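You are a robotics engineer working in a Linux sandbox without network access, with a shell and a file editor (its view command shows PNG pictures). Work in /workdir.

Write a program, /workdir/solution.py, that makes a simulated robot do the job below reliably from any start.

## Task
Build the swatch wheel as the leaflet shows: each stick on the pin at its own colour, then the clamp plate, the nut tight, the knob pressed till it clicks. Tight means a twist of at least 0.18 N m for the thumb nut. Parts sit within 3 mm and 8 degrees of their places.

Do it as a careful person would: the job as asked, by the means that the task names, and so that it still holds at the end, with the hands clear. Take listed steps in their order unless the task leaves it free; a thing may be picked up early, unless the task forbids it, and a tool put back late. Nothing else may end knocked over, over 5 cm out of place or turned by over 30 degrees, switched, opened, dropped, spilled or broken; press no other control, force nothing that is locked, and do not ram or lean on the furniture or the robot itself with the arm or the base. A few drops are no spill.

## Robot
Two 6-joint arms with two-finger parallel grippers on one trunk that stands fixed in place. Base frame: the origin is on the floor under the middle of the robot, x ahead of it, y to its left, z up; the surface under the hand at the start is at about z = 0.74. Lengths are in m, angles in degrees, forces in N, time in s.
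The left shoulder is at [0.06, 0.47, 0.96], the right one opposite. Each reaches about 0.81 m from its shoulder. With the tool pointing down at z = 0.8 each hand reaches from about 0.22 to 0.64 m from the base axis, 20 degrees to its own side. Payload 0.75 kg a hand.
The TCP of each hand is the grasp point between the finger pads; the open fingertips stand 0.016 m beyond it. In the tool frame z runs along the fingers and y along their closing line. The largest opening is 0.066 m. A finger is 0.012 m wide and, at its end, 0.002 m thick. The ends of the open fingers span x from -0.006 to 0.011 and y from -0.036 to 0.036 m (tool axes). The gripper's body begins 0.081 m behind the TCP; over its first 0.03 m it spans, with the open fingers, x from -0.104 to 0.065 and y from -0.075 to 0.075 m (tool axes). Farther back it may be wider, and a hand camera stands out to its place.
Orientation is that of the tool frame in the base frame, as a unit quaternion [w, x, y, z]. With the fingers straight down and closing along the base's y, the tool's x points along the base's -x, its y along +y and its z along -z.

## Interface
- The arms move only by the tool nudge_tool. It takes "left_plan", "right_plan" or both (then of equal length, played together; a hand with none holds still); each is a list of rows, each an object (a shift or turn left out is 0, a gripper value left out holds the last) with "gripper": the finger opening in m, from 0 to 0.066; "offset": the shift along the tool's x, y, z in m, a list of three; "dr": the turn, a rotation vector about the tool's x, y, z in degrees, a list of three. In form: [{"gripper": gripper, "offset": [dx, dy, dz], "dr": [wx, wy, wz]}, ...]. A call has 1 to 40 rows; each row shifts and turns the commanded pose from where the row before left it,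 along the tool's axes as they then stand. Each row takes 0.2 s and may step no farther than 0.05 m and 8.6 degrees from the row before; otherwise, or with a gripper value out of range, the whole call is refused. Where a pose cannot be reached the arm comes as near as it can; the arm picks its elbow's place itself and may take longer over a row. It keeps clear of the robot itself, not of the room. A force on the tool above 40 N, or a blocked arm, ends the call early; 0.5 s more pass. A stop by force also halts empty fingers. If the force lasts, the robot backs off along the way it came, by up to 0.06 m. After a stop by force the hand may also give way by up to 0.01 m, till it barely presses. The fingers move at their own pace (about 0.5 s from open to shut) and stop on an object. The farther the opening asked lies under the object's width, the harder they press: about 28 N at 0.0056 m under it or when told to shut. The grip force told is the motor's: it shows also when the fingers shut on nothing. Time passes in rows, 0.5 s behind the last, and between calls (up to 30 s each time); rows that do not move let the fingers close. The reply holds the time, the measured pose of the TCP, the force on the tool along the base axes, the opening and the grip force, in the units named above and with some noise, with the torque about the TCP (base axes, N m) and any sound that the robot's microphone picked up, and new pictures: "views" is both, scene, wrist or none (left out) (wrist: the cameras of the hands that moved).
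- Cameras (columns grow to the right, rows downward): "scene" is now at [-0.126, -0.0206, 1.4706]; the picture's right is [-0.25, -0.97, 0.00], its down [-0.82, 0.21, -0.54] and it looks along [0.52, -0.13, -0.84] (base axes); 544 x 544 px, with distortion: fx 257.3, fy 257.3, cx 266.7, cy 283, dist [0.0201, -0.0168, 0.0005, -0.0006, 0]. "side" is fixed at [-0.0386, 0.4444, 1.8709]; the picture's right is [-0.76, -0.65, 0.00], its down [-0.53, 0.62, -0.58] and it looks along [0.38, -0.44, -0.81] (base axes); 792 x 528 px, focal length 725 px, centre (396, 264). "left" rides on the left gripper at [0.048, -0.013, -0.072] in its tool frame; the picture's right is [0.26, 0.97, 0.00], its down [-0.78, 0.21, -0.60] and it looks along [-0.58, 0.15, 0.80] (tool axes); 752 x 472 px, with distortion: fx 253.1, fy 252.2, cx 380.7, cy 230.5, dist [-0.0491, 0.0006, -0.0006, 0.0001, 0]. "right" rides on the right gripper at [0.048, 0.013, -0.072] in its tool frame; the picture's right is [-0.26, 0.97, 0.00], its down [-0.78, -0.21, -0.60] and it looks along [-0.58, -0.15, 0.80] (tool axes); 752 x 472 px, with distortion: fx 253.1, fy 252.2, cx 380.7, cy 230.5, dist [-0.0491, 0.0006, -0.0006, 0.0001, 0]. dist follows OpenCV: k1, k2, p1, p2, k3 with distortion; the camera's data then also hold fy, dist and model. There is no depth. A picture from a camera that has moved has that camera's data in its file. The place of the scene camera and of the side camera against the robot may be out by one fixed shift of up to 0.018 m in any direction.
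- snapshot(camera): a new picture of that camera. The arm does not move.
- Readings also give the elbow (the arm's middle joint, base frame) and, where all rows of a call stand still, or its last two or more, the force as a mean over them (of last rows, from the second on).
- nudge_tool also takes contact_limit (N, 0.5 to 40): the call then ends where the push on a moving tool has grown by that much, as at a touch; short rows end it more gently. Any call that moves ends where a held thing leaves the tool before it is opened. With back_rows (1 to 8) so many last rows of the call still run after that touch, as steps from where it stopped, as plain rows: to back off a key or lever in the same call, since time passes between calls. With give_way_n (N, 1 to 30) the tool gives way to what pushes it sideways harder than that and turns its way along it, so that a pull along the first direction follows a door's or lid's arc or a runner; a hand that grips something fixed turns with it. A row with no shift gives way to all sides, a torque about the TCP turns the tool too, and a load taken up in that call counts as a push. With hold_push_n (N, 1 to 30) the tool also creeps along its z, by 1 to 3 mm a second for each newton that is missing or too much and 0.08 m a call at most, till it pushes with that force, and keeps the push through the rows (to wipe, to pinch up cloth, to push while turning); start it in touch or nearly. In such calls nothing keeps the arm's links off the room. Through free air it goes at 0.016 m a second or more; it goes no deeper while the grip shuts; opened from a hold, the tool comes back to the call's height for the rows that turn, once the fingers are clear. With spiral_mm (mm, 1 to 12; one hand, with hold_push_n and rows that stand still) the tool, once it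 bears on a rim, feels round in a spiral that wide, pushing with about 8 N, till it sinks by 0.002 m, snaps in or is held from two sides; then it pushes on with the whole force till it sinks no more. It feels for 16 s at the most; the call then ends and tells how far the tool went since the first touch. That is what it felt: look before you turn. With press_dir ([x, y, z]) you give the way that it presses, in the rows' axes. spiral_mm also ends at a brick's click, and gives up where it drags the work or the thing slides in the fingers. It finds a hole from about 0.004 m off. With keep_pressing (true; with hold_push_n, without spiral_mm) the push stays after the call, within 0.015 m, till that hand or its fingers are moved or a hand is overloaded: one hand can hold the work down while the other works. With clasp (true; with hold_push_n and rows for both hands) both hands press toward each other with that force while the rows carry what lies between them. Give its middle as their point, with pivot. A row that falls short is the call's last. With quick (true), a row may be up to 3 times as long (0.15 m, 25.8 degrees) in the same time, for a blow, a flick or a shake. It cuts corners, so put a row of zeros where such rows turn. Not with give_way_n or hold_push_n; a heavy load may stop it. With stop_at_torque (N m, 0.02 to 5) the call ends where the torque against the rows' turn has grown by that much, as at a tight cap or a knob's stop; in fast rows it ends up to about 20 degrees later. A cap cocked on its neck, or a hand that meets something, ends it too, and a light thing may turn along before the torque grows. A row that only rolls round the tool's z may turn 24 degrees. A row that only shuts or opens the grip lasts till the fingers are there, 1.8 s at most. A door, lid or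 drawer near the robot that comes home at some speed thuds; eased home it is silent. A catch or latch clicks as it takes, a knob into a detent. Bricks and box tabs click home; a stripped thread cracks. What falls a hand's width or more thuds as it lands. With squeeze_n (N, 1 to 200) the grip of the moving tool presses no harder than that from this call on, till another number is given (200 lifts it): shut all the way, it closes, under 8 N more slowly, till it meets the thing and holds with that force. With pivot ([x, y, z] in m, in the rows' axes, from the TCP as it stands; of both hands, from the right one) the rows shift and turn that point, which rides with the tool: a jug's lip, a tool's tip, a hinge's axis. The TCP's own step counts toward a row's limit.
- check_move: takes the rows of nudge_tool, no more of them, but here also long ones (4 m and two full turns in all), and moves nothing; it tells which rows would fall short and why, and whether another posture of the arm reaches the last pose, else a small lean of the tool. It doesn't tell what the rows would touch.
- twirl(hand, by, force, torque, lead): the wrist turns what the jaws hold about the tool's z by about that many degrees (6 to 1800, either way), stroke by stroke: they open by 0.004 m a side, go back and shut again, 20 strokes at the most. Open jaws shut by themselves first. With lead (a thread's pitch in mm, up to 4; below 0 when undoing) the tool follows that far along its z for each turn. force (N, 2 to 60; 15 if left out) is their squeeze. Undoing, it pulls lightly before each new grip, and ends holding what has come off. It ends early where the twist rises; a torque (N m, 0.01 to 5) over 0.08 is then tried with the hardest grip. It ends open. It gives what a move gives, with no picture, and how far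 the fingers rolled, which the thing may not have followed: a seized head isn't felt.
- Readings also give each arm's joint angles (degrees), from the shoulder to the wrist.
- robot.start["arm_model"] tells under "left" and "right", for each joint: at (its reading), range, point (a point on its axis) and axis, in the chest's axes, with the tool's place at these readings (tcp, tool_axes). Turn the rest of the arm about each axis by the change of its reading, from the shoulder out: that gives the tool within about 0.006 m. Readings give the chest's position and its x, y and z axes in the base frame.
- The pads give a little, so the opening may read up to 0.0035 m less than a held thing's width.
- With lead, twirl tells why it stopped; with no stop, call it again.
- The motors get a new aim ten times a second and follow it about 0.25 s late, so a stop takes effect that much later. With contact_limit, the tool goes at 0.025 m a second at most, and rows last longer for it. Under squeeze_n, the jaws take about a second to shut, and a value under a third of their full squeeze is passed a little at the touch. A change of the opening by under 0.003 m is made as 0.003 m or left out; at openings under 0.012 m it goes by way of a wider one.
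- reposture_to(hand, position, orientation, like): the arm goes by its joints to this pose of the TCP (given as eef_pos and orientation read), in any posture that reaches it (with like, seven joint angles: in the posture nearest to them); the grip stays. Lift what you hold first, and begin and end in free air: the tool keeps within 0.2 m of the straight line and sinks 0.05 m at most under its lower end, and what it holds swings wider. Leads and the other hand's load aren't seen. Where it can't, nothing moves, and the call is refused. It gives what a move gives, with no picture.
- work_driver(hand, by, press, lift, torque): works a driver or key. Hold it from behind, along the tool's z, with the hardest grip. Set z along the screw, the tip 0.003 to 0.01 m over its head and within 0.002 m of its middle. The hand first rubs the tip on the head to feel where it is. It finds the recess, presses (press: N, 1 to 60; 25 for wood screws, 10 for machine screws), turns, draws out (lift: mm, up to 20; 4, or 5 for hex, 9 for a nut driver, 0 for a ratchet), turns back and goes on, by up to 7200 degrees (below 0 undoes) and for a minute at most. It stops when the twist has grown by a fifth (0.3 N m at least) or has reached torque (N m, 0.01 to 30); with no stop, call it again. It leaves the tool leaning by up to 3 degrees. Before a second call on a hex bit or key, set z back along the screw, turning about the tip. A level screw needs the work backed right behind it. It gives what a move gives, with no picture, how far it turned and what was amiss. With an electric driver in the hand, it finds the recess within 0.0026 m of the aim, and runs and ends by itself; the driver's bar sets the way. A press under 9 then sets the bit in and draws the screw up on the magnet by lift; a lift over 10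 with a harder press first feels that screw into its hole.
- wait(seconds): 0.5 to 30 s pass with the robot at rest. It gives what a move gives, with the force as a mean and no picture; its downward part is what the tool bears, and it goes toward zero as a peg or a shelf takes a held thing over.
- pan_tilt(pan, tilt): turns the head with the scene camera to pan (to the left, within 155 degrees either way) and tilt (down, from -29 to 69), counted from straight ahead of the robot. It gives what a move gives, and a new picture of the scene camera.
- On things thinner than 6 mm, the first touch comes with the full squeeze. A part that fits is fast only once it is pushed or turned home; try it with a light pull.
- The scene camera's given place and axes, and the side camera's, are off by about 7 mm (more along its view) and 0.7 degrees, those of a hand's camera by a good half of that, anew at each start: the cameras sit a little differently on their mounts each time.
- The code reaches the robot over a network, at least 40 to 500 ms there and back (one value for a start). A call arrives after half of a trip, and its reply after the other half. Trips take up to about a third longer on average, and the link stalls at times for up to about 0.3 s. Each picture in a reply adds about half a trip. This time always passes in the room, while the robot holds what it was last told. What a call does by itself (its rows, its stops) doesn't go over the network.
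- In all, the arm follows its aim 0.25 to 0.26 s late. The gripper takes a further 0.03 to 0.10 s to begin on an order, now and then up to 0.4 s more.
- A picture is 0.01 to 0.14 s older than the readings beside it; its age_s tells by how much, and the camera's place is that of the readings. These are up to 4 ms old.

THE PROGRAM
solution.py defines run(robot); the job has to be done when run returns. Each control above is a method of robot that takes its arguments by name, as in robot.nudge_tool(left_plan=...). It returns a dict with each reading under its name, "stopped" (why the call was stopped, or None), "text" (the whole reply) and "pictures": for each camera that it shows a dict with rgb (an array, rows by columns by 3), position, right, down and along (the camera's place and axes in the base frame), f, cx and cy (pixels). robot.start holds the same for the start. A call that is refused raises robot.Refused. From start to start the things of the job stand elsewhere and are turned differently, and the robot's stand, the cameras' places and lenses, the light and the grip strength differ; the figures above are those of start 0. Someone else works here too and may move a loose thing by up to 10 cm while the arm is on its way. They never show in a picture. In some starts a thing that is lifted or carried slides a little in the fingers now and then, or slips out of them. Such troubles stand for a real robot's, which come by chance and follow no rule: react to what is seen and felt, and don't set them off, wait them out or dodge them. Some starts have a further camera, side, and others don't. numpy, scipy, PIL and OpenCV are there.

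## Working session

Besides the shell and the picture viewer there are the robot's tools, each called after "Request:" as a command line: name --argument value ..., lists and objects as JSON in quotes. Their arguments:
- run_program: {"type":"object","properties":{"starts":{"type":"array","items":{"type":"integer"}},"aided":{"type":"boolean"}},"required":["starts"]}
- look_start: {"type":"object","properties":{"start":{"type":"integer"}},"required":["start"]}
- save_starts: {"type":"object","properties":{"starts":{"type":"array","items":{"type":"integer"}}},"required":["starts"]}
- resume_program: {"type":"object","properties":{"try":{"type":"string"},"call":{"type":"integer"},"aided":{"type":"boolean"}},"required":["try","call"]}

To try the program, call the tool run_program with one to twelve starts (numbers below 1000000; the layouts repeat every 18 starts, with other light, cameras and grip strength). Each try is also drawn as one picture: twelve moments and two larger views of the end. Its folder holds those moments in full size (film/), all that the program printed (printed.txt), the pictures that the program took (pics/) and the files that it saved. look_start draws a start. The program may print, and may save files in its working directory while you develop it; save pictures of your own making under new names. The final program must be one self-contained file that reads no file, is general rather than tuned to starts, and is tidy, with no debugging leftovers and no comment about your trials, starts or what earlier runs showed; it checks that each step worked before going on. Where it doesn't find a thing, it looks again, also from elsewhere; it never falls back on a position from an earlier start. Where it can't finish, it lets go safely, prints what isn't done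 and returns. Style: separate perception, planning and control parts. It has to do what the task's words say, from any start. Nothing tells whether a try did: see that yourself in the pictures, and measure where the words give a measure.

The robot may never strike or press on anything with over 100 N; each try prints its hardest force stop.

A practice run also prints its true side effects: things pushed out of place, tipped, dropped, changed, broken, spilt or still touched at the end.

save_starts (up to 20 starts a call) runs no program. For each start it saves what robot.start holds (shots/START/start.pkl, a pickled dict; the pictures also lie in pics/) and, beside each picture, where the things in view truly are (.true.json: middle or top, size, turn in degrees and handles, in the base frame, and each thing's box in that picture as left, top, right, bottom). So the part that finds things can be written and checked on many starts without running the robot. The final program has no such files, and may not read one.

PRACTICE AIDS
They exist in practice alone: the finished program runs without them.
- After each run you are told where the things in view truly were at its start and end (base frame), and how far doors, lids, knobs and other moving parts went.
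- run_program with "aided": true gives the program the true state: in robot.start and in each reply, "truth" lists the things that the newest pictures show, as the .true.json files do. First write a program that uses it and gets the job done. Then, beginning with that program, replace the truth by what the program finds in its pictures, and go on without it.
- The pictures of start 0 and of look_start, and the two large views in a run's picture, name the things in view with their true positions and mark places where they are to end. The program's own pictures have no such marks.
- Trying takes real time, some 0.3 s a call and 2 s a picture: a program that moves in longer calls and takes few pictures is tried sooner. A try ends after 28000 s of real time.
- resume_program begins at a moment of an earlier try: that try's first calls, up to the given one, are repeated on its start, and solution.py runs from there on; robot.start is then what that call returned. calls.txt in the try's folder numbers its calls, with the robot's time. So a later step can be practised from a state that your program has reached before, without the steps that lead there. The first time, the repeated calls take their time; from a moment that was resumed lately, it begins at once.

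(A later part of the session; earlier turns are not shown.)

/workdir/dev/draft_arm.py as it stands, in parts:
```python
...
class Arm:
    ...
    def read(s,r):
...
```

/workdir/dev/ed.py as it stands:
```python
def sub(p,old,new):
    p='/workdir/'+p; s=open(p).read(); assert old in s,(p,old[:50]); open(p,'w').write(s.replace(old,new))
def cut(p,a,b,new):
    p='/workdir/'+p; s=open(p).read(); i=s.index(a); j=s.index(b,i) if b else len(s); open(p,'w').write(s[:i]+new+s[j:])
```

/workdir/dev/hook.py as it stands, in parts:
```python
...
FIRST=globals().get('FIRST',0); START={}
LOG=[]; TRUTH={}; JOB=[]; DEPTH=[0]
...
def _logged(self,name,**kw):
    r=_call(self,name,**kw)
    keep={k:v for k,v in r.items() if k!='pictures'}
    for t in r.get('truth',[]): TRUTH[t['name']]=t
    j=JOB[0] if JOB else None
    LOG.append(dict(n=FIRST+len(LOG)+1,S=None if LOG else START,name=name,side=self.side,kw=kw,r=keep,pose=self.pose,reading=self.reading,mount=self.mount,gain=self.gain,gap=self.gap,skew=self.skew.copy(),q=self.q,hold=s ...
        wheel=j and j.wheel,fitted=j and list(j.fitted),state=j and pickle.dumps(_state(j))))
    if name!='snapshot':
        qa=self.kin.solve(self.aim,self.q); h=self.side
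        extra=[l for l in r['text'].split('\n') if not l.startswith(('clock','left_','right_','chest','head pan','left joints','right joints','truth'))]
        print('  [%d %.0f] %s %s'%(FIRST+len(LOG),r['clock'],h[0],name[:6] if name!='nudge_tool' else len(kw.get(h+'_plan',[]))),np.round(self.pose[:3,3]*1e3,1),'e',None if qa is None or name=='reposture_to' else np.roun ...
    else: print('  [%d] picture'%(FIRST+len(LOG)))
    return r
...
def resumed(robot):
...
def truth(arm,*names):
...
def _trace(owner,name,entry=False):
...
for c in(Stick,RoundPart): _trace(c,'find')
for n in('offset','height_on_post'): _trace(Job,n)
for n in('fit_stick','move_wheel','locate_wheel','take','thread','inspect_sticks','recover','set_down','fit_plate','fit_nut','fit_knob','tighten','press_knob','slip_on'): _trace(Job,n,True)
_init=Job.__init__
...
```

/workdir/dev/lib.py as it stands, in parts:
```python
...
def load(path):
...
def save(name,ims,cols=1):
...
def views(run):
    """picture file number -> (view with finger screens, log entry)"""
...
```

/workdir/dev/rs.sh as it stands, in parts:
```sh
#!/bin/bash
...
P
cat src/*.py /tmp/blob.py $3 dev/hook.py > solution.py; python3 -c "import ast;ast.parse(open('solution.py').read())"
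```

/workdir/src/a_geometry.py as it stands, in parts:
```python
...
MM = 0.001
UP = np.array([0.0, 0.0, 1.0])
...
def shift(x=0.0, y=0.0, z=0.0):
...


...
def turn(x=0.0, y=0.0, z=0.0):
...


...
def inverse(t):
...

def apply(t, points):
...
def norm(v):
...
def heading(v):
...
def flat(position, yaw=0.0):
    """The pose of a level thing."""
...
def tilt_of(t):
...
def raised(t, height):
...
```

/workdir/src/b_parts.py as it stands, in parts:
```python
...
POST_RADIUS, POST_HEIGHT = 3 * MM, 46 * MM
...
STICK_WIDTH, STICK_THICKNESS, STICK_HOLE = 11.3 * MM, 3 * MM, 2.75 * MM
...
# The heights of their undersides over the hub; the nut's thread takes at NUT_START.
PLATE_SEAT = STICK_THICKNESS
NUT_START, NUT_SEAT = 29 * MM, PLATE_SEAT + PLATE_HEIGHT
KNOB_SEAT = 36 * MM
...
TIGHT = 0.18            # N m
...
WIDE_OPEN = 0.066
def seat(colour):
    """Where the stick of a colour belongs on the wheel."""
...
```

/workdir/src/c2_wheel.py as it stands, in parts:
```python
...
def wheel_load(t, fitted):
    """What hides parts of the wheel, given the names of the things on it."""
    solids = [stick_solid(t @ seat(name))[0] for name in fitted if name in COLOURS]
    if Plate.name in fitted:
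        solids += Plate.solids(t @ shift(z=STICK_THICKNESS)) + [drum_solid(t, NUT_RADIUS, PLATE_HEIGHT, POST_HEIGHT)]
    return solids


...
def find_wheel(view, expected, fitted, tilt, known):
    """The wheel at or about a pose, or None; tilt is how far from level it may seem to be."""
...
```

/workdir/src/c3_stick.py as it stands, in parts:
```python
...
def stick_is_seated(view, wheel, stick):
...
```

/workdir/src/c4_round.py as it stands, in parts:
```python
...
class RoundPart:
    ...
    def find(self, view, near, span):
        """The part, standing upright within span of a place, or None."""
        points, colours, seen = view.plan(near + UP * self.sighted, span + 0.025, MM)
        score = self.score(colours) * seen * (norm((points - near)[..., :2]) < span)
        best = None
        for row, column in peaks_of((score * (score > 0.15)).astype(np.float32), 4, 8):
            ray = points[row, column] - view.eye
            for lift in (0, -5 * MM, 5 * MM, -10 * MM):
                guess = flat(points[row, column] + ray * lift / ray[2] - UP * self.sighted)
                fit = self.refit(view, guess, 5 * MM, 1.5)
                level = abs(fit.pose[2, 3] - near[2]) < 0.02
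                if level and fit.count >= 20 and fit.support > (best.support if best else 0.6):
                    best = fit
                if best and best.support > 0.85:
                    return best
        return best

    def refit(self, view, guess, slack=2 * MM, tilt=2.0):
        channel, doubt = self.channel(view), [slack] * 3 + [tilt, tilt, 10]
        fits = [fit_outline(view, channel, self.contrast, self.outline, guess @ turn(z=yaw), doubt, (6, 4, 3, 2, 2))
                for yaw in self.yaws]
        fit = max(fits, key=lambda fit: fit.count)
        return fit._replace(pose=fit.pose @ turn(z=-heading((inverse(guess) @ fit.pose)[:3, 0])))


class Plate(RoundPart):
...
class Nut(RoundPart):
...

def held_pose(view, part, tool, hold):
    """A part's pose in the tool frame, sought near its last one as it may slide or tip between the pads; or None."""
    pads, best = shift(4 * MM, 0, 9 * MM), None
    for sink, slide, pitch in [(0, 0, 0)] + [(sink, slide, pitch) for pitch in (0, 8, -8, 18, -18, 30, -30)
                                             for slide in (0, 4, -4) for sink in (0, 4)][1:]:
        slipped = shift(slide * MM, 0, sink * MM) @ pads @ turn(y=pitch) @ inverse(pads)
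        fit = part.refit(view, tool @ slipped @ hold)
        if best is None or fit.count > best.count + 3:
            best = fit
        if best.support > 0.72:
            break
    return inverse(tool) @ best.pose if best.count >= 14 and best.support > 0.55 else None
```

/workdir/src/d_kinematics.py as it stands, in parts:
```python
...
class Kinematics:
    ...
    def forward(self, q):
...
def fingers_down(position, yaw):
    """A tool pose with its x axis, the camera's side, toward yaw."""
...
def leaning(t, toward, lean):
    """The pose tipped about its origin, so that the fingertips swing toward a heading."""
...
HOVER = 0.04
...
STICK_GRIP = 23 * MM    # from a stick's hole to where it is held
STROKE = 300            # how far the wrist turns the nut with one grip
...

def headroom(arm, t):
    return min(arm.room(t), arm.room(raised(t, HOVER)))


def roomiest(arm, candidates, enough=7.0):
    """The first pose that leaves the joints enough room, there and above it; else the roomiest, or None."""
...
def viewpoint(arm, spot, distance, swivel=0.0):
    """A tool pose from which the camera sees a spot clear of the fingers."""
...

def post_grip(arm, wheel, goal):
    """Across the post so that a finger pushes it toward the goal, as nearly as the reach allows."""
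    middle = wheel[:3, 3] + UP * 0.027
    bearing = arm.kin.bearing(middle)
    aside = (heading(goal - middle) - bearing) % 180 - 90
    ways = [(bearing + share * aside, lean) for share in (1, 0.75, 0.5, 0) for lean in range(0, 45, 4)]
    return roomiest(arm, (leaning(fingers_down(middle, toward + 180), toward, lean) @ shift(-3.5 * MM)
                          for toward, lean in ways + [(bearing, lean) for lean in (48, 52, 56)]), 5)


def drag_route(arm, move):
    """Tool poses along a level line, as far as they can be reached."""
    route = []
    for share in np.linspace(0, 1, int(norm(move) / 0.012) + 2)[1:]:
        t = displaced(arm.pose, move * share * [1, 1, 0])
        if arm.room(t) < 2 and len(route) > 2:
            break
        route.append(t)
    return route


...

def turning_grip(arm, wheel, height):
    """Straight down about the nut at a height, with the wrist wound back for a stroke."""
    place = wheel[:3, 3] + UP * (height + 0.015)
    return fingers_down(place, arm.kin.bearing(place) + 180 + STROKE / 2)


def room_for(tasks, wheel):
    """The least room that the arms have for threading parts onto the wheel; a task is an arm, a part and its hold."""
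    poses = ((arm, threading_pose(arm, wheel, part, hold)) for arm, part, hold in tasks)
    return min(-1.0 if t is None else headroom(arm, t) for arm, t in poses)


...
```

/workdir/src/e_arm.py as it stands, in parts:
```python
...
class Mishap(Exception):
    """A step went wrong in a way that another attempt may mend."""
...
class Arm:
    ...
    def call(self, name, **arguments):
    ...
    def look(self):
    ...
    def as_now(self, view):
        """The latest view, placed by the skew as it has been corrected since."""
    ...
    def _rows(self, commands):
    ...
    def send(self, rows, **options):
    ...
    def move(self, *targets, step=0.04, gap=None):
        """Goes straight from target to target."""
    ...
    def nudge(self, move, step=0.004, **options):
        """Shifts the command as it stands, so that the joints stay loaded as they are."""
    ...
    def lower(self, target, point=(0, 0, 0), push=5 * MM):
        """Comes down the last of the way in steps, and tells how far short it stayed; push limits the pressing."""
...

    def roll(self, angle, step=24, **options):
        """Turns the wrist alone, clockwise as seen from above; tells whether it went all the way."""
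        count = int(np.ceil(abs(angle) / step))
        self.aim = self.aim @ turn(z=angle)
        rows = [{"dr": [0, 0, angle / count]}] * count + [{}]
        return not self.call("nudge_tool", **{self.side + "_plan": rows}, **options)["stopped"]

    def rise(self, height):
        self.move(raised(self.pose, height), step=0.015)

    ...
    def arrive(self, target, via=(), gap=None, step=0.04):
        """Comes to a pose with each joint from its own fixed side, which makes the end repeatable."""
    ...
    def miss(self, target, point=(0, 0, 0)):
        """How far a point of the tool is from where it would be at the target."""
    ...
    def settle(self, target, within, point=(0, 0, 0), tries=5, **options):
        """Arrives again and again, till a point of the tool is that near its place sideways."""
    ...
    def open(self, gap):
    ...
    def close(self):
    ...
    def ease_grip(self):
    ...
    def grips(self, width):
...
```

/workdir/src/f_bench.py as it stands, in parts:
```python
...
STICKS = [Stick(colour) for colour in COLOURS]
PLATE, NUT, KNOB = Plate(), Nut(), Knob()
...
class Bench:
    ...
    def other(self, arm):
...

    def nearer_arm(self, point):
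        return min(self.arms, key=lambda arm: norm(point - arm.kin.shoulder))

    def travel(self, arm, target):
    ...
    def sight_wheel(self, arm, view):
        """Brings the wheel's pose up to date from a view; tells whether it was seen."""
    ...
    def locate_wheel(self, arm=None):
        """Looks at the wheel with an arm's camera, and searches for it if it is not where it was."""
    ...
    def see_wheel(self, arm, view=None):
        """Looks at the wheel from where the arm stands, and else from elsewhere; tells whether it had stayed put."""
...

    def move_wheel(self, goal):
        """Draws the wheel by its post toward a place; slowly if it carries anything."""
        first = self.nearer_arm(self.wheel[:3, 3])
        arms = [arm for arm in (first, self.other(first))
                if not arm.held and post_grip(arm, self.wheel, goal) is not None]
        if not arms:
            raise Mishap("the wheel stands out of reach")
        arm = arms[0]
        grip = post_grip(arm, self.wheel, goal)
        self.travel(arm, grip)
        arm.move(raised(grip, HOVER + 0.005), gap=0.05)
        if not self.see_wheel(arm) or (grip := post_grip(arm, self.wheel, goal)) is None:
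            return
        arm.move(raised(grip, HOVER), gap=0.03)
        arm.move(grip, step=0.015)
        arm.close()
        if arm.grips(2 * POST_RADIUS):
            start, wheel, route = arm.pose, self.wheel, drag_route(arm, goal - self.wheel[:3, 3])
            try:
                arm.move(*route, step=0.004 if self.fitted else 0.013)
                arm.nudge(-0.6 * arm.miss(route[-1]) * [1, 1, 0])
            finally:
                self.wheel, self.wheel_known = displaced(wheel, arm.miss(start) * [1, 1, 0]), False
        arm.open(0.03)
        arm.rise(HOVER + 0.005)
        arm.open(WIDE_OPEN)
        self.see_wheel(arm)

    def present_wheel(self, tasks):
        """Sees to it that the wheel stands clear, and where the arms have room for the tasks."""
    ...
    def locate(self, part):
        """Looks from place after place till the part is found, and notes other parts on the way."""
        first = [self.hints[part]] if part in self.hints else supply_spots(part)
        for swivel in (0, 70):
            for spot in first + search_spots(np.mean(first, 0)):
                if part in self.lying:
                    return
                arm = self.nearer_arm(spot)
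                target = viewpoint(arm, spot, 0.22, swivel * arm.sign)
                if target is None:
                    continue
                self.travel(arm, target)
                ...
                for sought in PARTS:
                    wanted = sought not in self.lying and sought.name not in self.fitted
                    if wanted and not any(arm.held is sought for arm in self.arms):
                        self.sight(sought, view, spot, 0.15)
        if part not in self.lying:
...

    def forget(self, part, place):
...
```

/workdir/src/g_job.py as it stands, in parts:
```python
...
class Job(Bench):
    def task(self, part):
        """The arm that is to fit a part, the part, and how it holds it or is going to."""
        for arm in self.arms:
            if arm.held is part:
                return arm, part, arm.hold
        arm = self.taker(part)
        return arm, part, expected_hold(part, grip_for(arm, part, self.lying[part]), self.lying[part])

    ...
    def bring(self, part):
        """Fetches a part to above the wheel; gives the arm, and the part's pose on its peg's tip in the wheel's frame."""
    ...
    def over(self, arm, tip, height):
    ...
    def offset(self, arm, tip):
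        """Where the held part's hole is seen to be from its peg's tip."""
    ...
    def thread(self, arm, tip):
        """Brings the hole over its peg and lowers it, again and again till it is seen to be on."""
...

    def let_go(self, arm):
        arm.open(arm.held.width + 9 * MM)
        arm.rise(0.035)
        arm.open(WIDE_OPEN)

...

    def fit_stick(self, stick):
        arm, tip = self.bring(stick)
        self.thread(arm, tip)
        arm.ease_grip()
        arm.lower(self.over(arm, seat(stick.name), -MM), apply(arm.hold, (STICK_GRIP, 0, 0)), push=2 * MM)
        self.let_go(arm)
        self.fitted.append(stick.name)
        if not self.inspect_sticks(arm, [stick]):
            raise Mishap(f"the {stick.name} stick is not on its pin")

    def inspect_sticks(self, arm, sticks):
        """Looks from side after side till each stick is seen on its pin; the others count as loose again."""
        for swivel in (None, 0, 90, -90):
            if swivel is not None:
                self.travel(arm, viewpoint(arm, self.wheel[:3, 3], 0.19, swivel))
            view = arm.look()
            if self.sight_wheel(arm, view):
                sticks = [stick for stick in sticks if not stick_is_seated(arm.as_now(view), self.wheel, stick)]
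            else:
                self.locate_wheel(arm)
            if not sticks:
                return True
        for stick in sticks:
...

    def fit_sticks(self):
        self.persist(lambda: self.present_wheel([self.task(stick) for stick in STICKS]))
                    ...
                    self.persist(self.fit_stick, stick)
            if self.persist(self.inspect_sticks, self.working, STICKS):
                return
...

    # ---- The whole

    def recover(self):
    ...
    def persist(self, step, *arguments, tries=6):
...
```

```bash
cd /workdir && python3 - <<'E'
exec(open('dev/ed.py').read())
# ---- arm
cut('src/e_arm.py','    def roll(self','    def rise(self','''    def roll(self, angle, **options):
        """Turns the wrist alone, clockwise as seen from above; after a stop the rest of the command is put back."""
        aim, start, count = self.aim, self.q[5], int(np.ceil(abs(angle) / 24))
        self.aim = aim @ turn(z=angle)
        rows = [{"dr": [0, 0, angle / count]}] * count + [{}]
        if self.call("nudge_tool", **{self.side + "_plan": rows}, **options)["stopped"]:
            self.send(self._rows([aim @ turn(z=self.q[5] - start)]))

    def relax(self):
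        """Takes back the part of the command that presses."""
        self.send(self._rows([self.kin.forward(self.q + self.trail.mean(0))]))

''')
# ---- perception
sub('src/c4_round.py','''    def refit(self, view, guess, slack=2 * MM, tilt=2.0):
        channel, doubt = self.channel(view), [slack] * 3 + [tilt, tilt, 10]''','''    def refit(self, view, guess, doubt=(0.002, 0.002, 0.002, 2, 2, 10)):
        channel = self.channel(view)''')
sub('src/c4_round.py','self.refit(view, guess, 5 * MM, 1.5)','self.refit(view, guess, (0.005, 0.005, 0.005, 1.5, 1.5, 10))')
sub('src/c4_round.py','''def held_pose(''','''def height_on_post(view, wheel, part, heights):
    """How far over the hub a round part is seen to sit on the post, about one of some heights; or None."""
    fits = [part.refit(view, wheel @ shift(z=height), (MM / 2, MM / 2, 0.004, 1, 1, 10)) for height in heights]
    fit = max(fits, key=lambda fit: fit.count)
    place = inverse(wheel) @ fit.pose
    on_post = norm(place[:2, 3]) < 2 * MM and tilt_of(place) < 6
    return place[2, 3] if on_post and fit.count >= 20 and fit.support > 0.5 else None


def held_pose(''')
# ---- planning
cut('src/d_kinematics.py','def post_grip','def drag_route','''def handle_of(fitted):
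    """What the wheel is moved by: the height of the grip over the hub, and the width there."""
    if Nut.name in fitted:
        return NUT_SEAT + 0.018, Nut.width
    return (0.031, Plate.width) if Plate.name in fitted else (0.027, 2 * POST_RADIUS)


def post_grip(arm, wheel, height, goal):
    """Across the post so that a finger pushes it toward the goal, as nearly as the reach allows."""
    middle = wheel[:3, 3] + UP * height
    bearing = arm.kin.bearing(middle)
    aside = (heading(goal - middle) - bearing) % 180 - 90
    ways = [(bearing + share * aside, lean) for share in (1, 0.75, 0.5, 0) for lean in range(0, 45, 4)]
    return roomiest(arm, (leaning(fingers_down(middle, toward + 180), toward, lean) @ shift(-3.5 * MM)
                          for toward, lean in ways + [(bearing, lean) for lean in (48, 52, 56)]), 5)


''')
cut('src/d_kinematics.py','def turning_grip','def room_for','''def turning_grip(arm, wheel, height):
    """Straight down about the nut at a height, with the wrist wound back for a stroke."""
    return flat(wheel[:3, 3] + UP * height, arm.kin.bearing(wheel[:3, 3]) + 180 + STROKE / 2) @ inverse(NUT_HOLD)


''')
sub('src/d_kinematics.py','''TCP


def headroom''','''TCP
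NUT_HOLD = shift(z=0.017) @ turn(x=180)     # the nut in the tool frame, while it is turned


def headroom''')
# ---- bench
cut('src/f_bench.py','        first = self.nearer_arm(self.wheel[:3, 3])\n        arms = [arm','            start, wheel, route','''        height, width = handle_of(self.fitted)
        first = self.nearer_arm(self.wheel[:3, 3])
        arms = [arm for arm in (first, self.other(first))
                if not arm.held and post_grip(arm, self.wheel, height, goal) is not None]
        if not arms:
            raise Mishap("the wheel stands out of reach")
        arm = arms[0]
        grip = post_grip(arm, self.wheel, height, goal)
        self.travel(arm, grip)
        arm.move(raised(grip, HOVER + 0.005), gap=0.05)
        if not self.see_wheel(arm) or (grip := post_grip(arm, self.wheel, height, goal)) is None:
            return
        arm.move(raised(grip, HOVER), gap=width + 0.024)
        arm.move(grip, step=0.015)
        arm.close()
        if arm.grips(width):
''')
sub('src/f_bench.py','''        arm.open(0.03)
        arm.rise(HOVER + 0.005)''','''        arm.open(width + 0.024)
        arm.rise(HOVER + 0.005)''')
sub('src/f_bench.py','''    def move_wheel(self''','''    def views_of_wheel(self, arm):
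        """Views that show the wheel: from where the arm stands, then from side after side."""
        for swivel in (None, 0, 90, -90):
            if swivel is not None:
                target = viewpoint(arm, self.wheel[:3, 3], 0.19, swivel)
                if target is None:
                    continue
                self.travel(arm, target)
            view = arm.look()
            if self.sight_wheel(arm, view):
                yield arm.as_now(view)
            elif swivel is not None:
                self.locate_wheel(arm)

    def move_wheel(self''')
sub('src/f_bench.py','''    def nearer_arm(self''','''    def holder(self, part):
        return next((arm for arm in self.arms if arm.held is part), None)

    def nearer_arm(self''')
sub('src/f_bench.py','''                    wanted = sought not in self.lying and sought.name not in self.fitted
                    if wanted and not any(arm.held is sought for arm in self.arms):
''','''                    if sought not in self.lying and sought.name not in self.fitted and not self.holder(sought):
''')
# ---- job
sub('src/g_job.py','''        for arm in self.arms:
            if arm.held is part:
                return arm, part, arm.hold
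''','''        if arm := self.holder(part):
            return arm, part, arm.hold
''')
cut('src/g_job.py','    def fit_stick(self','    def fit_sticks','''    def fit_stick(self, stick):
        if stick.name not in self.fitted:
            arm, tip = self.bring(stick)
            self.thread(arm, tip)
            arm.ease_grip()
            arm.lower(self.over(arm, seat(stick.name), -MM), apply(arm.hold, (STICK_GRIP, 0, 0)), push=2 * MM)
            self.let_go(arm)
        if not self.inspect_sticks([stick]):
            raise Mishap(f"the {stick.name} stick is not on its pin")

    def inspect_sticks(self, sticks):
        """Looks till each stick is seen on its pin; the others count as loose again."""
        for view in self.views_of_wheel(self.working):
            sticks = [stick for stick in sticks if not stick_is_seated(view, self.wheel, stick)]
            if not sticks:
                return True
        for stick in sticks:
            self.fitted.remove(stick.name)
            self.forget(stick, self.wheel[:3, 3])
        return False

''')
sub('src/g_job.py','self.persist(self.inspect_sticks, self.working, STICKS)','self.persist(self.inspect_sticks, STICKS)')
sub('src/g_job.py','''    def let_go(self, arm):
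        arm.open(arm.held.width + 9 * MM)
''','''    def let_go(self, arm):
        self.fitted.append(arm.held.name)
        arm.open(arm.held.width + 9 * MM)
''')
sub('src/g_job.py','''    # ---- The whole
''','''    # ---- Plate, nut and knob

    def inspect_post(self, part, *heights):
        """Looks till a round part is seen on the post about one of some heights; gives its height, or None."""
        for view in self.views_of_wheel(self.working):
            height = height_on_post(view, self.wheel, part, heights)
            if height is not None and min(heights) - 3 * MM < height < max(heights) + 3 * MM:
                return height
        return None

    def put_on_post(self, part, rest):
        """Slides a part down the post to the height where it rests; one that has slipped out may be there already."""
        astray = part in self.hints and part not in self.lying and not self.holder(part)
        if astray and self.inspect_post(part, rest) is not None:
            if part.name not in self.fitted:
                self.fitted.append(part.name)
            return
        with suppress(ValueError):
            self.fitted.remove(part.name)
        arm, tip = self.bring(part)
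        self.thread(arm, tip)
        for height in np.arange(rest - MM, POST_HEIGHT - 0.008, 0.011)[::-1]:
            if arm.lower(self.over(arm, tip, height - POST_HEIGHT), arm.hold[:3, 3], push=3 * MM) > 3 * MM:
                break
        self.let_go(arm)
        if self.inspect_post(part, rest) is None:
            self.forget(part, self.wheel[:3, 3])
            raise Mishap(f"the {part.name} is not down on the post")

    def reach_for_nut(self):
        """Brings an open hand straight down about the nut."""
        arm = max(self.arms, key=lambda arm: (room_for([(arm, NUT, NUT_HOLD)], self.wheel) > 0, arm is self.working))
        self.present_wheel([(arm, NUT, NUT_HOLD)])
        self.travel(arm, turning_grip(arm, self.wheel, NUT_START))
        arm.arrive(raised(turning_grip(arm, self.wheel, NUT_START), 0.022), gap=0.05)
        view = arm.look()
        if not self.see_wheel(arm, view):
            raise Mishap("the wheel has moved")
        height = height_on_post(arm.as_now(view), self.wheel, NUT, (NUT_START, NUT_SEAT)) or NUT_START
        grip = turning_grip(arm, self.wheel, np.clip(height, NUT_SEAT, NUT_START))
        arm.settle(raised(grip, 0.016), 0.8 * MM, gap=NUT.width + 0.012)
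        arm.lower(grip, push=3 * MM)
        return arm

    def turn_nut(self, arm):
        """One stroke: briskly while the nut runs free, then by small steps. Gives the second highest twist felt."""
        twists = [0.0, 0.0]
        while (left := STROKE / 2 - arm.q[5]) > 3 and len(twists) < 40:
            if max(twists) < TIGHT:
                arm.roll(left, stop_at_torque=0.1)
            else:
                arm.roll(5)
            twists.append(arm.twist)
            slipping = arm.twist < max(twists) - 0.13
            if slipping or sorted(twists)[-2] > TIGHT + 0.13:
                break
        return sorted(twists)[-2]

    def tighten_nut(self):
        """The twist that is read includes the wrist's own friction, so it has to be well over the one asked for."""
        arm, firm = self.reach_for_nut(), 0
        for _ in range(16):
            arm.close()
            if not arm.grips(NUT.width):
                raise Mishap("the fingers have lost the nut")
            twist = self.turn_nut(arm)
            arm.open(NUT.width + 0.01)
            firm += twist > TIGHT + 0.07
            if twist > TIGHT + 0.13 or firm == 3:
                arm.rise(0.035)
                arm.open(WIDE_OPEN)
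                if self.inspect_post(NUT, NUT_SEAT) is None:
                    raise Mishap("the nut is stiff, but not down on the plate")
                return
            arm.roll(-STROKE / 2 - arm.q[5])
        raise Mishap("the nut does not get tight")

    # ---- The whole
''')
sub('dev/hook.py',"for n in('offset','height_on_post'): _trace(Job,n)","for n in('offset','turn_nut'): _trace(Job,n)\n_trace(globals(),'height_on_post')")
sub('dev/hook.py',"'fit_plate','fit_nut','fit_knob','tighten','press_knob','slip_on'","'put_on_post','tighten_nut','fit_knob','press_knob','reach_for_nut'")
sub('dev/hook.py',"'g %.1f %.0f'%(self.gap*1e3,self.squeeze)","'g %.1f %.0f tw %.2f'%(self.gap*1e3,self.squeeze,self.twist)")
E
cat > dev/e9.py <<'E'


def run(robot):
    job = resumed(robot)
    arm = job.arms[1]
    job.fitted.append(NUT.name)
    arm.rise(0.035)
    job.persist(job.tighten_nut, tries=2)
    truth(arm, "nut", "wheel")
    arm, tip = job.bring(KNOB)
    print("KNOB OVER", FIRST + len(LOG))
    clear = 3.5 * MM
    arm.arrive(job.over(arm, tip, clear), via=[job.over(arm, tip, 0.03)])
    job.offset(arm, tip)
    hole = arm.hold[:3, 3]
    arm.settle(job.over(arm, tip, clear), 0.7 * MM, hole)
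    arm.lower(job.over(arm, tip, -6 * MM), hole)
    job.offset(arm, tip)
    truth(arm, "knob", "nut")
    for k in range(9):
        r = arm.nudge(-UP * 4 * MM)
        print("   push %.1f" % arm.push, arm.miss(job.over(arm, tip, 0), hole) * 1e3, [k for k in r if not k.startswith(("left", "right"))])
        truth(arm, "knob")
        if "click" in r["text"] or arm.push > 32: break
    job.offset(arm, tip)
    arm.relax()
    job.let_go(arm)
    print(job.inspect_post(KNOB, 0.035, 0.04, 0.045))
    truth(arm, "knob", "nut", "wheel")
E
dev/rs.sh 016_start7 459 dev/e9.py
cat > dev/x1.py <<'E'
exec(open('/workdir/dev/lib.py').read())
for run,ns in(('014_start7',((379,Plate(),.003),(408,Nut(),.029))),('015_start7',((409,Nut(),.029),(412,Nut(),.029)))):
    V=views('runs/'+run); N={e['n']:k for k,(f,e) in V.src.items()}
    for n,P,h in ns:
        v=V[N[n]]; e=v.e; w=find_wheel(v,e['wheel'],e['fitted'],0.15,True).pose
        print(n,[height_on_post(v,w,P,[x]) for x in (h,h-0.0065,h+0.004)])
E
python3 dev/x1.py
```

```text
379 [np.float64(0.0046779132748542285), None, np.float64(0.004907916571922466)]
408 [np.float64(0.030694842135494893), None, np.float64(0.030865972711834666)]
409 [np.float64(0.030742452154933653), None, np.float64(0.030855521335675706)]
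Traceback (most recent call last):
  File "/workdir/dev/x1.py", line 5, in <module>
    v=V[N[n]]; e=v.e; w=find_wheel(v,e['wheel'],e['fitted'],0.15,True).pose
                        ^^^^^^^^^^^^^^^^^^^^^^^^^^^^^^^^^^^^^^^^^^^^^^^^^^^
AttributeError: 'NoneType' object has no attribute 'pose'
```

```bash
cd /workdir && ls runs/015_start7/pics | head; python3 - <<'E'
exec(open('dev/ed.py').read())
sub('src/b_parts.py','PLATE_SEAT = STICK_THICKNESS\nNUT_START, NUT_SEAT = 29 * MM,','PLATE_SEAT = 4 * MM\nNUT_START, NUT_SEAT = 30 * MM,')
sub('src/c2_wheel.py','shift(z=STICK_THICKNESS)) + [drum','shift(z=PLATE_SEAT)) + [drum')
sub('src/d_kinematics.py','NUT_HOLD = shift(z=0.017)','NUT_HOLD = shift(z=0.016)')
sub('src/d_kinematics.py','NUT_SEAT + 0.018','NUT_SEAT + 0.017')
E
dev/rs.sh 016_start7 459 dev/e9.py
```

```text
457_right.json
457_right.png
458_right.json
458_right.png
461_right.json
461_right.png
464_right.json
464_right.png
467_right.json
467_right.png
```

Request:
resume_program --try "016_start7" --call 459 --aided true

```text
start 7: the program ran to its end; ended at 883 s after 87 calls; force stops 0; side effects: none; picture: runs/018_start7/film.png
truly, at the start (base frame, m): swatch wheel base middle [0.57, -0.005, 0.784], turned 98.0 degrees; swatch stick middle [0.492, -0.319, 0.759], turned 179.0 degrees; swatch stick middle [0.508, 0.241, 0.759], turned -176.0 degrees; swatch stick middle [0.493, -0.249, 0.759], turned 179.0 degrees; swatch stick middle [0.513, 0.171, 0.759], turned -176.0 degrees; swatch stick middle [0.491, -0.389, 0.759], turned 179.0 degrees; swatch stick middle [0.505, 0.276, 0.759], turned -176.0 degrees; swatch stick middle [0.493, -0.284, 0.759], turned 179.0 degrees; swatch stick middle [0.516, 0.137, 0.759],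 turned -176.0 degrees; swatch stick middle [0.492, -0.354, 0.759], turned 179.0 degrees; swatch stick middle [0.51, 0.206, 0.759], turned -176.0 degrees; clamp plate middle [0.615, 0.214, 0.756], turned -86.0 degrees; thumb nut middle [0.621, -0.269, 0.752], turned 138.0 degrees; gem knob middle [0.587, -0.477, 0.752], turned 93.0 degrees; left swatch board middle [0.56, 0.21, 0.748], turned -86.0 degrees; right swatch board middle [0.542, -0.32, 0.748], turned -91.0 degrees
truly, at the end (base frame, m): swatch wheel base middle [0.304, 0.003, 0.784], turned 105.0 degrees; swatch stick middle [0.238, -0.014, 0.786], turned -165.0 degrees; swatch stick middle [0.24, 0.028, 0.786], turned 159.0 degrees; swatch stick middle [0.267, 0.061, 0.786], turned 123.0 degrees; swatch stick middle [0.308, 0.072, 0.786], turned 87.0 degrees; swatch stick middle [0.348, 0.057, 0.786], turned 51.0 degrees; swatch stick middle [0.371, 0.021, 0.786], turned 16.0 degrees; swatch stick middle [0.369, -0.022, 0.786], turned -21.0 degrees; swatch stick middle [0.342, -0.056, 0.786], turned -57.0 degrees; swatch stick middle [0.3, -0.066, 0.786], turned -94.0 degrees; swatch stick middle [0.261, -0.051, 0.786], turned -130.0 degrees; clamp plate middle [0.304, 0.002, 0.797], turned -157.0 degrees; thumb nut middle [0.304, 0.003, 0.812], turned 127.0 degrees; gem knob middle [0.323, 0.055, 0.789], turned -141.0 degrees; left swatch board middle [0.56, 0.21, 0.748], turned -86.0 degrees; right swatch board middle [0.542, -0.32, 0.748], turned -91.0 degrees
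 0.1] q [63 46 62 -1 71  1] F [6.9, 11.9, 21.3] g 22.4 33 tw -0.04
   push 21.1 [  5.0311  10.5254 -17.5609] ['stopped', 'text', 'clock', 'chest position', 'chest axes', 'head pan, tilt', 'truth', 'pictures']
  [531] picture
      TRUE gem knob [0.311, 0.015, 0.828] yaw 154.0 tilt 81 [0.813, 0.843]
  [532 863] r 2 [313.8  12.3 835.6] e [ 0.1  2.1  2.   0.1 -0.7  0.1] q [63 46 62 -1 72  1] F [4.7, 9.8, 24.9] g 22.4 33 tw -0.06
   push 24.7 [  5.1311  10.7254 -17.6609] ['stopped', 'text', 'clock', 'chest position', 'chest axes', 'head pan, tilt', 'truth', 'pictures']
  [533] picture
      TRUE gem knob [0.311, 0.016, 0.828] yaw 154.0 tilt 82 [0.813, 0.843]
  [534] picture
    held_pose gem knob -> [ 4.8 -0.6 23.1] tilt(-33.7 -1.3) yaw 178.7
    find_wheel True -> [306.8  -1.  781.9] tilt(-0.0 0.0) yaw -165.6 s0.82 n92
    offset right -> [  5.8   9.7 -15.6]
  [535 868] r 1 [313.9  13.3 836. ] e [ 0.  -1.5 -0.1 -0.1 -0.1 -0. ] q [63 46 62 -1 71  1] F [-6.4, -12.0, -2.0] g 22.4 33 tw -0.02
  [536 870] r 1 [314.2  13.5 836.7] e [ 0.  -1.5  0.1 -0.1 -0.2  0. ] q [63 46 62 -1 72  1] F [0.9, 2.0, 0.6] g 33.5 0 tw 0.02
  [537 871] r 5 [313.6  11.8 867.7] e [ 0.  -2.8 -1.1  0.1  0.3 -0.4] q [63 44 59 -1 76  1] F [-0.1, -2.0, -6.3] g 33.5 0 tw -0.01
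  [538 873] r 1 [313.8  12.1 868.7] e [-0.  -2.7 -1.   0.1  0.2 -0.4] q [63 44 59 -1 77  1] F [4.0, 7.2, 1.2] g 65.5 0 tw 0.01
  [539] picture
    find_wheel True -> [306.7  -0.8 781.3] tilt(0.0 -0.0) yaw -165.8 s0.78 n134
    height_on_post gem knob -> None
  [540 875] r repost [314.9   2.  894.1] e None q [62 43 56 -1 83  0] F [-1.7, -1.2, -6.1] g 65.5 0 tw -0.01
  [541] picture
    find_wheel True -> [307.1  -0.2 781.3] tilt(-0.0 0.0) yaw -165.7 s0.79 n163
    height_on_post gem knob -> None
  [542 878] r repost [304.1   8.5 897.5] e None q [ 64  43  56  -2  84 -88] F [-3.1, -4.3, -5.9] g 65.5 0 tw -0.05
  [543] picture
    find_wheel True -> [307.8   0.4 781.1] tilt(-0.0 -0.0) yaw -165.8 s0.77 n157
    height_on_post gem knob -> None
  [544 882] r repost [309.9  -8.4 894.6] e None q [62 39 62 -1 80 90] F [8.9, 18.2, 0.3] g 65.5 0 tw -0.01
  [545] picture
    find_wheel True -> [306.   -0.2 780.9] tilt(0.0 -0.0) yaw -165.6 s0.80 n163
    height_on_post gem knob -> None
None
  [546] picture
      TRUE swatch wheel base [0.304, 0.003, 0.784] yaw 105.0 tilt 0 [0.74, 0.829]
      TRUE thumb nut [0.304, 0.003, 0.812] yaw 127.0 tilt 0 [0.806, 0.818]
      TRUE gem knob [0.323, 0.055, 0.789] yaw -141.0 tilt 40 [0.769, 0.809]
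```

```bash
cd /workdir; sed "s/ e \[[^]]*\]//; s/ e None//; s/  */ /g; s/ q \[[^]]*\]//" runs/018_start7/printed.txt | grep -v picture | cut -c1-150 | head -120
```

```text
 [460 766] r 5 [305. -2.4 848.5] F [-0.1, -3.1, -6.0] g 38.1 0 tw -0.02
# tighten_nut
# reach_for_nut
 [461 768] r 6 [309.1 0.4 849.9] F [2.9, 2.5, 3.8] g 50.2 0 tw 0.03
 find_wheel True -> [308.1 -0.4 786.6] tilt(0.0 -0.0) yaw -144.9 s0.68 n118
 height_on_post thumb nut -> 0.021474269035466342
 [463 771] r 7 [309.6 -0.3 842. ] F [1.6, 2.9, 3.8] g 40.3 0 tw 0.07
 [464 773] r 7 [306.9 0.2 841.1] F [-0.9, -2.3, 2.4] g 40.3 0 tw 0.04
 [465 775] r 7 [307.3 -0.4 842.4] F [1.5, 3.9, 4.4] g 40.3 0 tw 0.04
 [466 777] r 7 [309.3 -0.1 843.3] F [2.8, 3.3, 3.9] g 40.3 0 tw 0.05
 [467 779] r 7 [307.4 -0.7 842.2] F [2.5, 3.7, 4.0] g 40.3 0 tw 0.02
 [468 781] r 5 [306.8 -0.2 830.2] F [2.4, 3.2, 3.9] g 40.3 0 tw 0.03
 [469 782] r 3 [306.7 -0.6 826. ] F [1.5, 3.0, 3.1] g 40.3 0 tw 0.05
 [470 784] r 1 [307.8 -0.2 825.5] F [5.4, 6.5, 4.9] g 26.9 33 tw 0.05
 [471 786] r 14 [306.3 -3.9 824.8] F [1.4, 3.4, -0.3] g 26.0 33 tw -0.15 stopped in row 6 (right hand): the torque grew by the amount asked; the comma
 [472 788] r 1 [306.3 -3.8 824.8] F [-5.0, -11.2, -3.6] g 25.8 33 tw 0.02
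 [473 789] r 9 [305.9 -3. 825. ] F [3.8, 6.7, 4.1] g 25.8 33 tw -0.25 stopped in row 2 (right hand): the torque grew by the amount asked; the commande
 [474 790] r 1 [305.9 -3. 825. ] F [-6.5, -15.2, -3.0] g 25.8 33 tw -0.01
 [475 791] r 9 [306.1 -2.2 825. ] F [3.8, 8.3, 3.5] g 25.8 33 tw -0.20 stopped in row 2 (right hand): the torque grew by the amount asked; the command
 [476 792] r 1 [306.1 -2.2 825. ] F [-0.8, -4.4, 0.9] g 25.8 33 tw 0.23
 [477 793] r 2 [305.9 -2.1 824.9] F [-2.0, -4.9, -1.4] g 25.8 34 tw 0.20
 [478 794] r 2 [305.7 -2. 824.9] F [-0.5, -3.0, -1.7] g 25.8 33 tw 0.24
 [479 795] r 2 [305.6 -1.9 825. ] F [-4.0, -11.4, -0.6] g 25.8 33 tw 0.27
 [480 796] r 2 [305.4 -1.9 824.7] F [-3.3, -8.9, -2.0] g 25.8 33 tw 0.31
 [481 798] r 2 [305.2 -1.8 824.7] F [-5.0, -9.9, -2.1] g 25.8 33 tw 0.40
 [482 799] r 2 [305.1 -1.6 824.7] F [-2.4, -4.4, -1.9] g 25.8 33 tw 0.24
 turn_nut right -> 0.30747082754415606
 [483 801] r 1 [305.1 -1.7 824.7] F [1.7, 3.4, -0.6] g 37.9 0 tw 0.04
 [484 803] r 8 [305.1 -0.3 824.5] F [-1.7, -4.6, -1.5] g 37.9 0 tw -0.05
 [485 804] r 1 [305.2 -0.4 824.5] F [-5.7, -8.9, 0.4] g 27.9 33 tw -0.00
 [486 806] r 14 [305.1 -0.5 824.6] F [1.9, 3.7, 3.4] g 25.8 33 tw -0.26 stopped in row 2 (right hand): the torque grew by the amount asked; the comman
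 [487 807] r 1 [305. -0.7 824.7] F [-9.0, -15.5, -0.4] g 25.8 33 tw 0.16
 [488 808] r 14 [305.3 -0.8 824.7] F [3.1, 3.5, 4.2] g 25.8 33 tw -0.23 stopped in row 2 (right hand): the torque grew by the amount asked; the comman
 [489 809] r 1 [305.3 -0.8 824.7] F [-3.0, -9.2, 1.1] g 25.8 33 tw 0.34
 [490 810] r 2 [305.1 -0.7 824.7] F [-4.0, -9.7, 0.0] g 25.8 33 tw 0.32
 turn_nut right -> 0.32059729033846257
 [491 812] r 1 [305.1 -0.7 824.7] F [2.0, 3.8, 0.9] g 37.7 0 tw 0.03
 [492 814] r 5 [305.6 1.3 869.5] F [-1.1, -1.7, -5.4] g 37.7 0 tw 0.01
 [493 815] r 1 [305.6 1.2 869.6] F [4.0, 6.1, 0.2] g 65.8 0 tw 0.02
 find_wheel True -> [307.2 0.8 781.6] tilt(-0.0 -0.1) yaw -165.5 s0.84 n159
 height_on_post thumb nut -> 0.025569082247964836
 TRUE swatch wheel base [0.304, 0.003, 0.784] yaw 105.0 tilt 0 [0.74, 0.829]
 TRUE thumb nut [0.304, 0.003, 0.812] yaw 127.0 tilt 0 [0.806, 0.818]
# take right gem knob
 [496 820] r repost [ 580. -474.6 872.4] F [18.3, 0.4, -0.7] g 65.8 0 tw 0.02
 [497 822] r 8 [ 581.3 -475. 814. ] F [5.3, 0.4, 3.5] g 65.8 0 tw 0.06
 find gem knob [ 581.3 -474.7 749.9] -> [ 585.4 -476.3 742.2] tilt(0.0 0.4) yaw 0.0 s0.94 n33
 [499 825] r 7 [ 585.4 -476.7 784.6] F [4.4, -1.1, 3.3] g 49.8 0 tw 0.06
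 [500 827] r 5 [ 585.8 -476. 769.3] F [4.5, -0.4, 3.9] g 49.8 0 tw 0.06
 [501 828] r 2 [ 585.6 -475.3 767.3] F [4.0, 0.0, 3.6] g 49.8 0 tw 0.03
 [502 829] r 1 [ 585.4 -474.4 766.2] F [-1.7, -1.1, 3.9] g 22.4 33 tw 0.00
 [503 831] r 4 [ 583.4 -473.9 793.7] F [-0.7, 0.0, -6.4] g 22.4 33 tw 0.04
 held_pose gem knob -> [ 0.5 0.3 24. ] tilt(0.8 0.7) yaw 179.0
 [505 833] r 4 [ 582. -473.4 872. ] F [-1.8, 0.3, -6.3] g 22.4 33 tw -0.01
 [506 835] r repost [306.8 1.5 873.4] F [-7.6, -16.7, -1.5] g 22.4 33 tw 0.02
 held_pose gem knob -> [ 0.5 0.5 23.8] tilt(1.1 0.5) yaw 179.0
 find_wheel True -> [306.7 -0.7 781.8] tilt(0.0 0.0) yaw -165.6 s0.84 n130
KNOB OVER 507
 [508 838] r 8 [307.4 0.1 855.1] F [2.6, 3.5, 4.5] g 22.4 33 tw 0.03
 held_pose gem knob -> [ 0.4 0.7 23.8] tilt(1.2 -0.2) yaw 179.0
 find_wheel True -> [307.1 -0.7 782.1] tilt(-0.0 0.0) yaw -165.5 s0.80 n115
 offset right -> [-0.9 0.5 3.3]
 [510 841] r 7 [307.2 0.6 856.2] F [1.1, 2.3, 2.7] g 22.4 33 tw 0.04
 [511 843] r 7 [308.1 -0.1 855.7] F [2.2, 3.4, 4.6] g 22.4 33 tw 0.03
 [512 845] r 3 [308.6 1.3 853.9] F [5.5, 9.1, 14.1] g 22.4 33 tw 0.04
 [513 846] r 3 [310.3 4.2 852.2] F [5.8, 10.4, 16.2] g 22.6 33 tw 0.02
 held_pose gem knob -> [ 4.2 0.1 24.3] tilt(-17.5 -0.4) yaw 178.9
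 find_wheel True -> [307.3 -0.9 781.8] tilt(-0.0 0.0) yaw -165.7 s0.82 n107
 offset right -> [1. 1.5 0. ]
 TRUE thumb nut [0.304, 0.003, 0.812] yaw 127.0 tilt 0 [0.806, 0.818]
 TRUE gem knob [0.307, 0.008, 0.84] yaw 158.0 tilt 18 [0.824, 0.855]
 [516 850] r 2 [310.4 5.2 851.3] F [3.9, 7.1, 14.9] g 22.6 33 tw -0.02
 TRUE gem knob [0.308, 0.009, 0.839] yaw 158.0 tilt 22 [0.823, 0.855]
 [518 852] r 2 [310.8 6.4 849.8] F [3.7, 5.9, 16.2] g 22.6 33 tw 0.03
 TRUE gem knob [0.308, 0.01, 0.838] yaw 159.0 tilt 29 [0.821, 0.855]
 [520 853] r 2 [312.1 8. 847.2] F [6.0, 12.0, 15.8] g 22.6 33 tw -0.00
 TRUE gem knob [0.309, 0.011, 0.836] yaw 159.0 tilt 40 [0.818, 0.854]
 [522 855] r 2 [312.4 9.3 844.4] F [6.5, 13.0, 15.3] g 22.4 33 tw 0.03
 TRUE gem knob [0.309, 0.012, 0.834] yaw 158.0 tilt 52 [0.816, 0.852]
 [524 856] r 2 [312.5 9.5 842.6] F [5.7, 10.5, 17.2] g 22.4 33 tw -0.02
 TRUE gem knob [0.309, 0.013, 0.833] yaw 157.0 tilt 58 [0.815, 0.851]
 [526 858] r 2 [313.2 11.4 837.9] F [6.8, 13.2, 16.0] g 22.4 33 tw -0.07
 TRUE gem knob [0.31, 0.015, 0.83] yaw 155.0 tilt 73 [0.813, 0.846]
 [528 860] r 2 [313.5 12. 836.2] F [8.4, 14.0, 19.8] g 22.4 33 tw -0.02
 TRUE gem knob [0.311, 0.015, 0.828] yaw 155.0 tilt 79 [0.813, 0.844]
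 [530 861] r 2 [313.7 12.1 835.7] F [6.9, 11.9, 21.3] g 22.4 33 tw -0.04
 TRUE gem knob [0.311, 0.015, 0.828] yaw 154.0 tilt 81 [0.813, 0.843]
 [532 863] r 2 [313.8 12.3 835.6] F [4.7, 9.8, 24.9] g 22.4 33 tw -0.06
 TRUE gem knob [0.311, 0.016, 0.828] yaw 154.0 tilt 82 [0.813, 0.843]
 held_pose gem knob -> [ 4.8 -0.6 23.1] tilt(-33.7 -1.3) yaw 178.7
 find_wheel True -> [306.8 -1. 781.9] tilt(-0.0 0.0) yaw -165.6 s0.82 n92
 offset right -> [ 5.8 9.7 -15.6]
 [535 868] r 1 [313.9 13.3 836. ] F [-6.4, -12.0, -2.0] g 22.4 33 tw -0.02
 [536 870] r 1 [314.2 13.5 836.7] F [0.9, 2.0, 0.6] g 33.5 0 tw 0.02
 [537 871] r 5 [313.6 11.8 867.7] F [-0.1, -2.0, -6.3] g 33.5 0 tw -0.01
 [538 873] r 1 [313.8 12.1 868.7] F [4.0, 7.2, 1.2] g 65.5 0 tw 0.01
 find_wheel True -> [306.7 -0.8 781.3] tilt(0.0 -0.0) yaw -165.8 s0.78 n134
 height_on_post gem knob -> None
 [540 875] r repost [314.9 2. 894.1] F [-1.7, -1.2, -6.1] g 65.5 0 tw -0.01
 find_wheel True -> [307.1 -0.2 781.3] tilt(-0.0 0.0) yaw -165.7 s0.79 n163
 height_on_post gem knob -> None
 [542 878] r repost [304.1 8.5 897.5] F [-3.1, -4.3, -5.9] g 65.5 0 tw -0.05
 find_wheel True -> [307.8 0.4 781.1] tilt(-0.0 -0.0) yaw -165.8 s0.77 n157
 height_on_post gem knob -> None
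 [544 882] r repost [309.9 -8.4 894.6] F [8.9, 18.2, 0.3] g 65.5 0 tw -0.01
 find_wheel True -> [306. -0.2 780.9] tilt(0.0 -0.0) yaw -165.6 s0.80 n163
 height_on_post gem knob -> None
None
 TRUE swatch wheel base [0.304, 0.003, 0.784] yaw 105.0 tilt 0 [0.74, 0.829]
 TRUE thumb nut [0.304, 0.003, 0.812] yaw 127.0 tilt 0 [0.806, 0.818]
 TRUE gem knob [0.323, 0.055, 0.789] yaw -141.0 tilt 40 [0.769, 0.809]
```

```bash
cd /workdir && ls runs/018_start7/pics/*.png | wc -l; python3 - <<'E'
exec(open('/workdir/dev/lib.py').read())
run='runs/018_start7'
L=[e for e in pickle.load(open(run+'/log.pkl','rb')) if e['name']=='snapshot']
F=sorted(glob.glob(run+'/pics/*.png'),key=lambda f:int(os.path.basename(f).split('_')[0]))
print(len(L),len(F),F[:3])
F=F[-len(L):]
ims=[]
for f,e in zip(F,L):
    if e['n'] in (498,509,514,525,539,541):
        im=cv2.imread(f)[:,:,::-1]; c=(400,180) if e['n']<539 else (400,140)
        im=cv2.resize(im[c[1]-110:c[1]+110,c[0]-120:c[0]+120],None,fx=2.5,fy=2.5,interpolation=cv2.INTER_CUBIC); ims.append(im)
save('v/a.png',ims,3)
E
```

```text
25
24 25 ['runs/018_start7/pics/515_right.png', 'runs/018_start7/pics/518_right.png', 'runs/018_start7/pics/551_right.png']
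```

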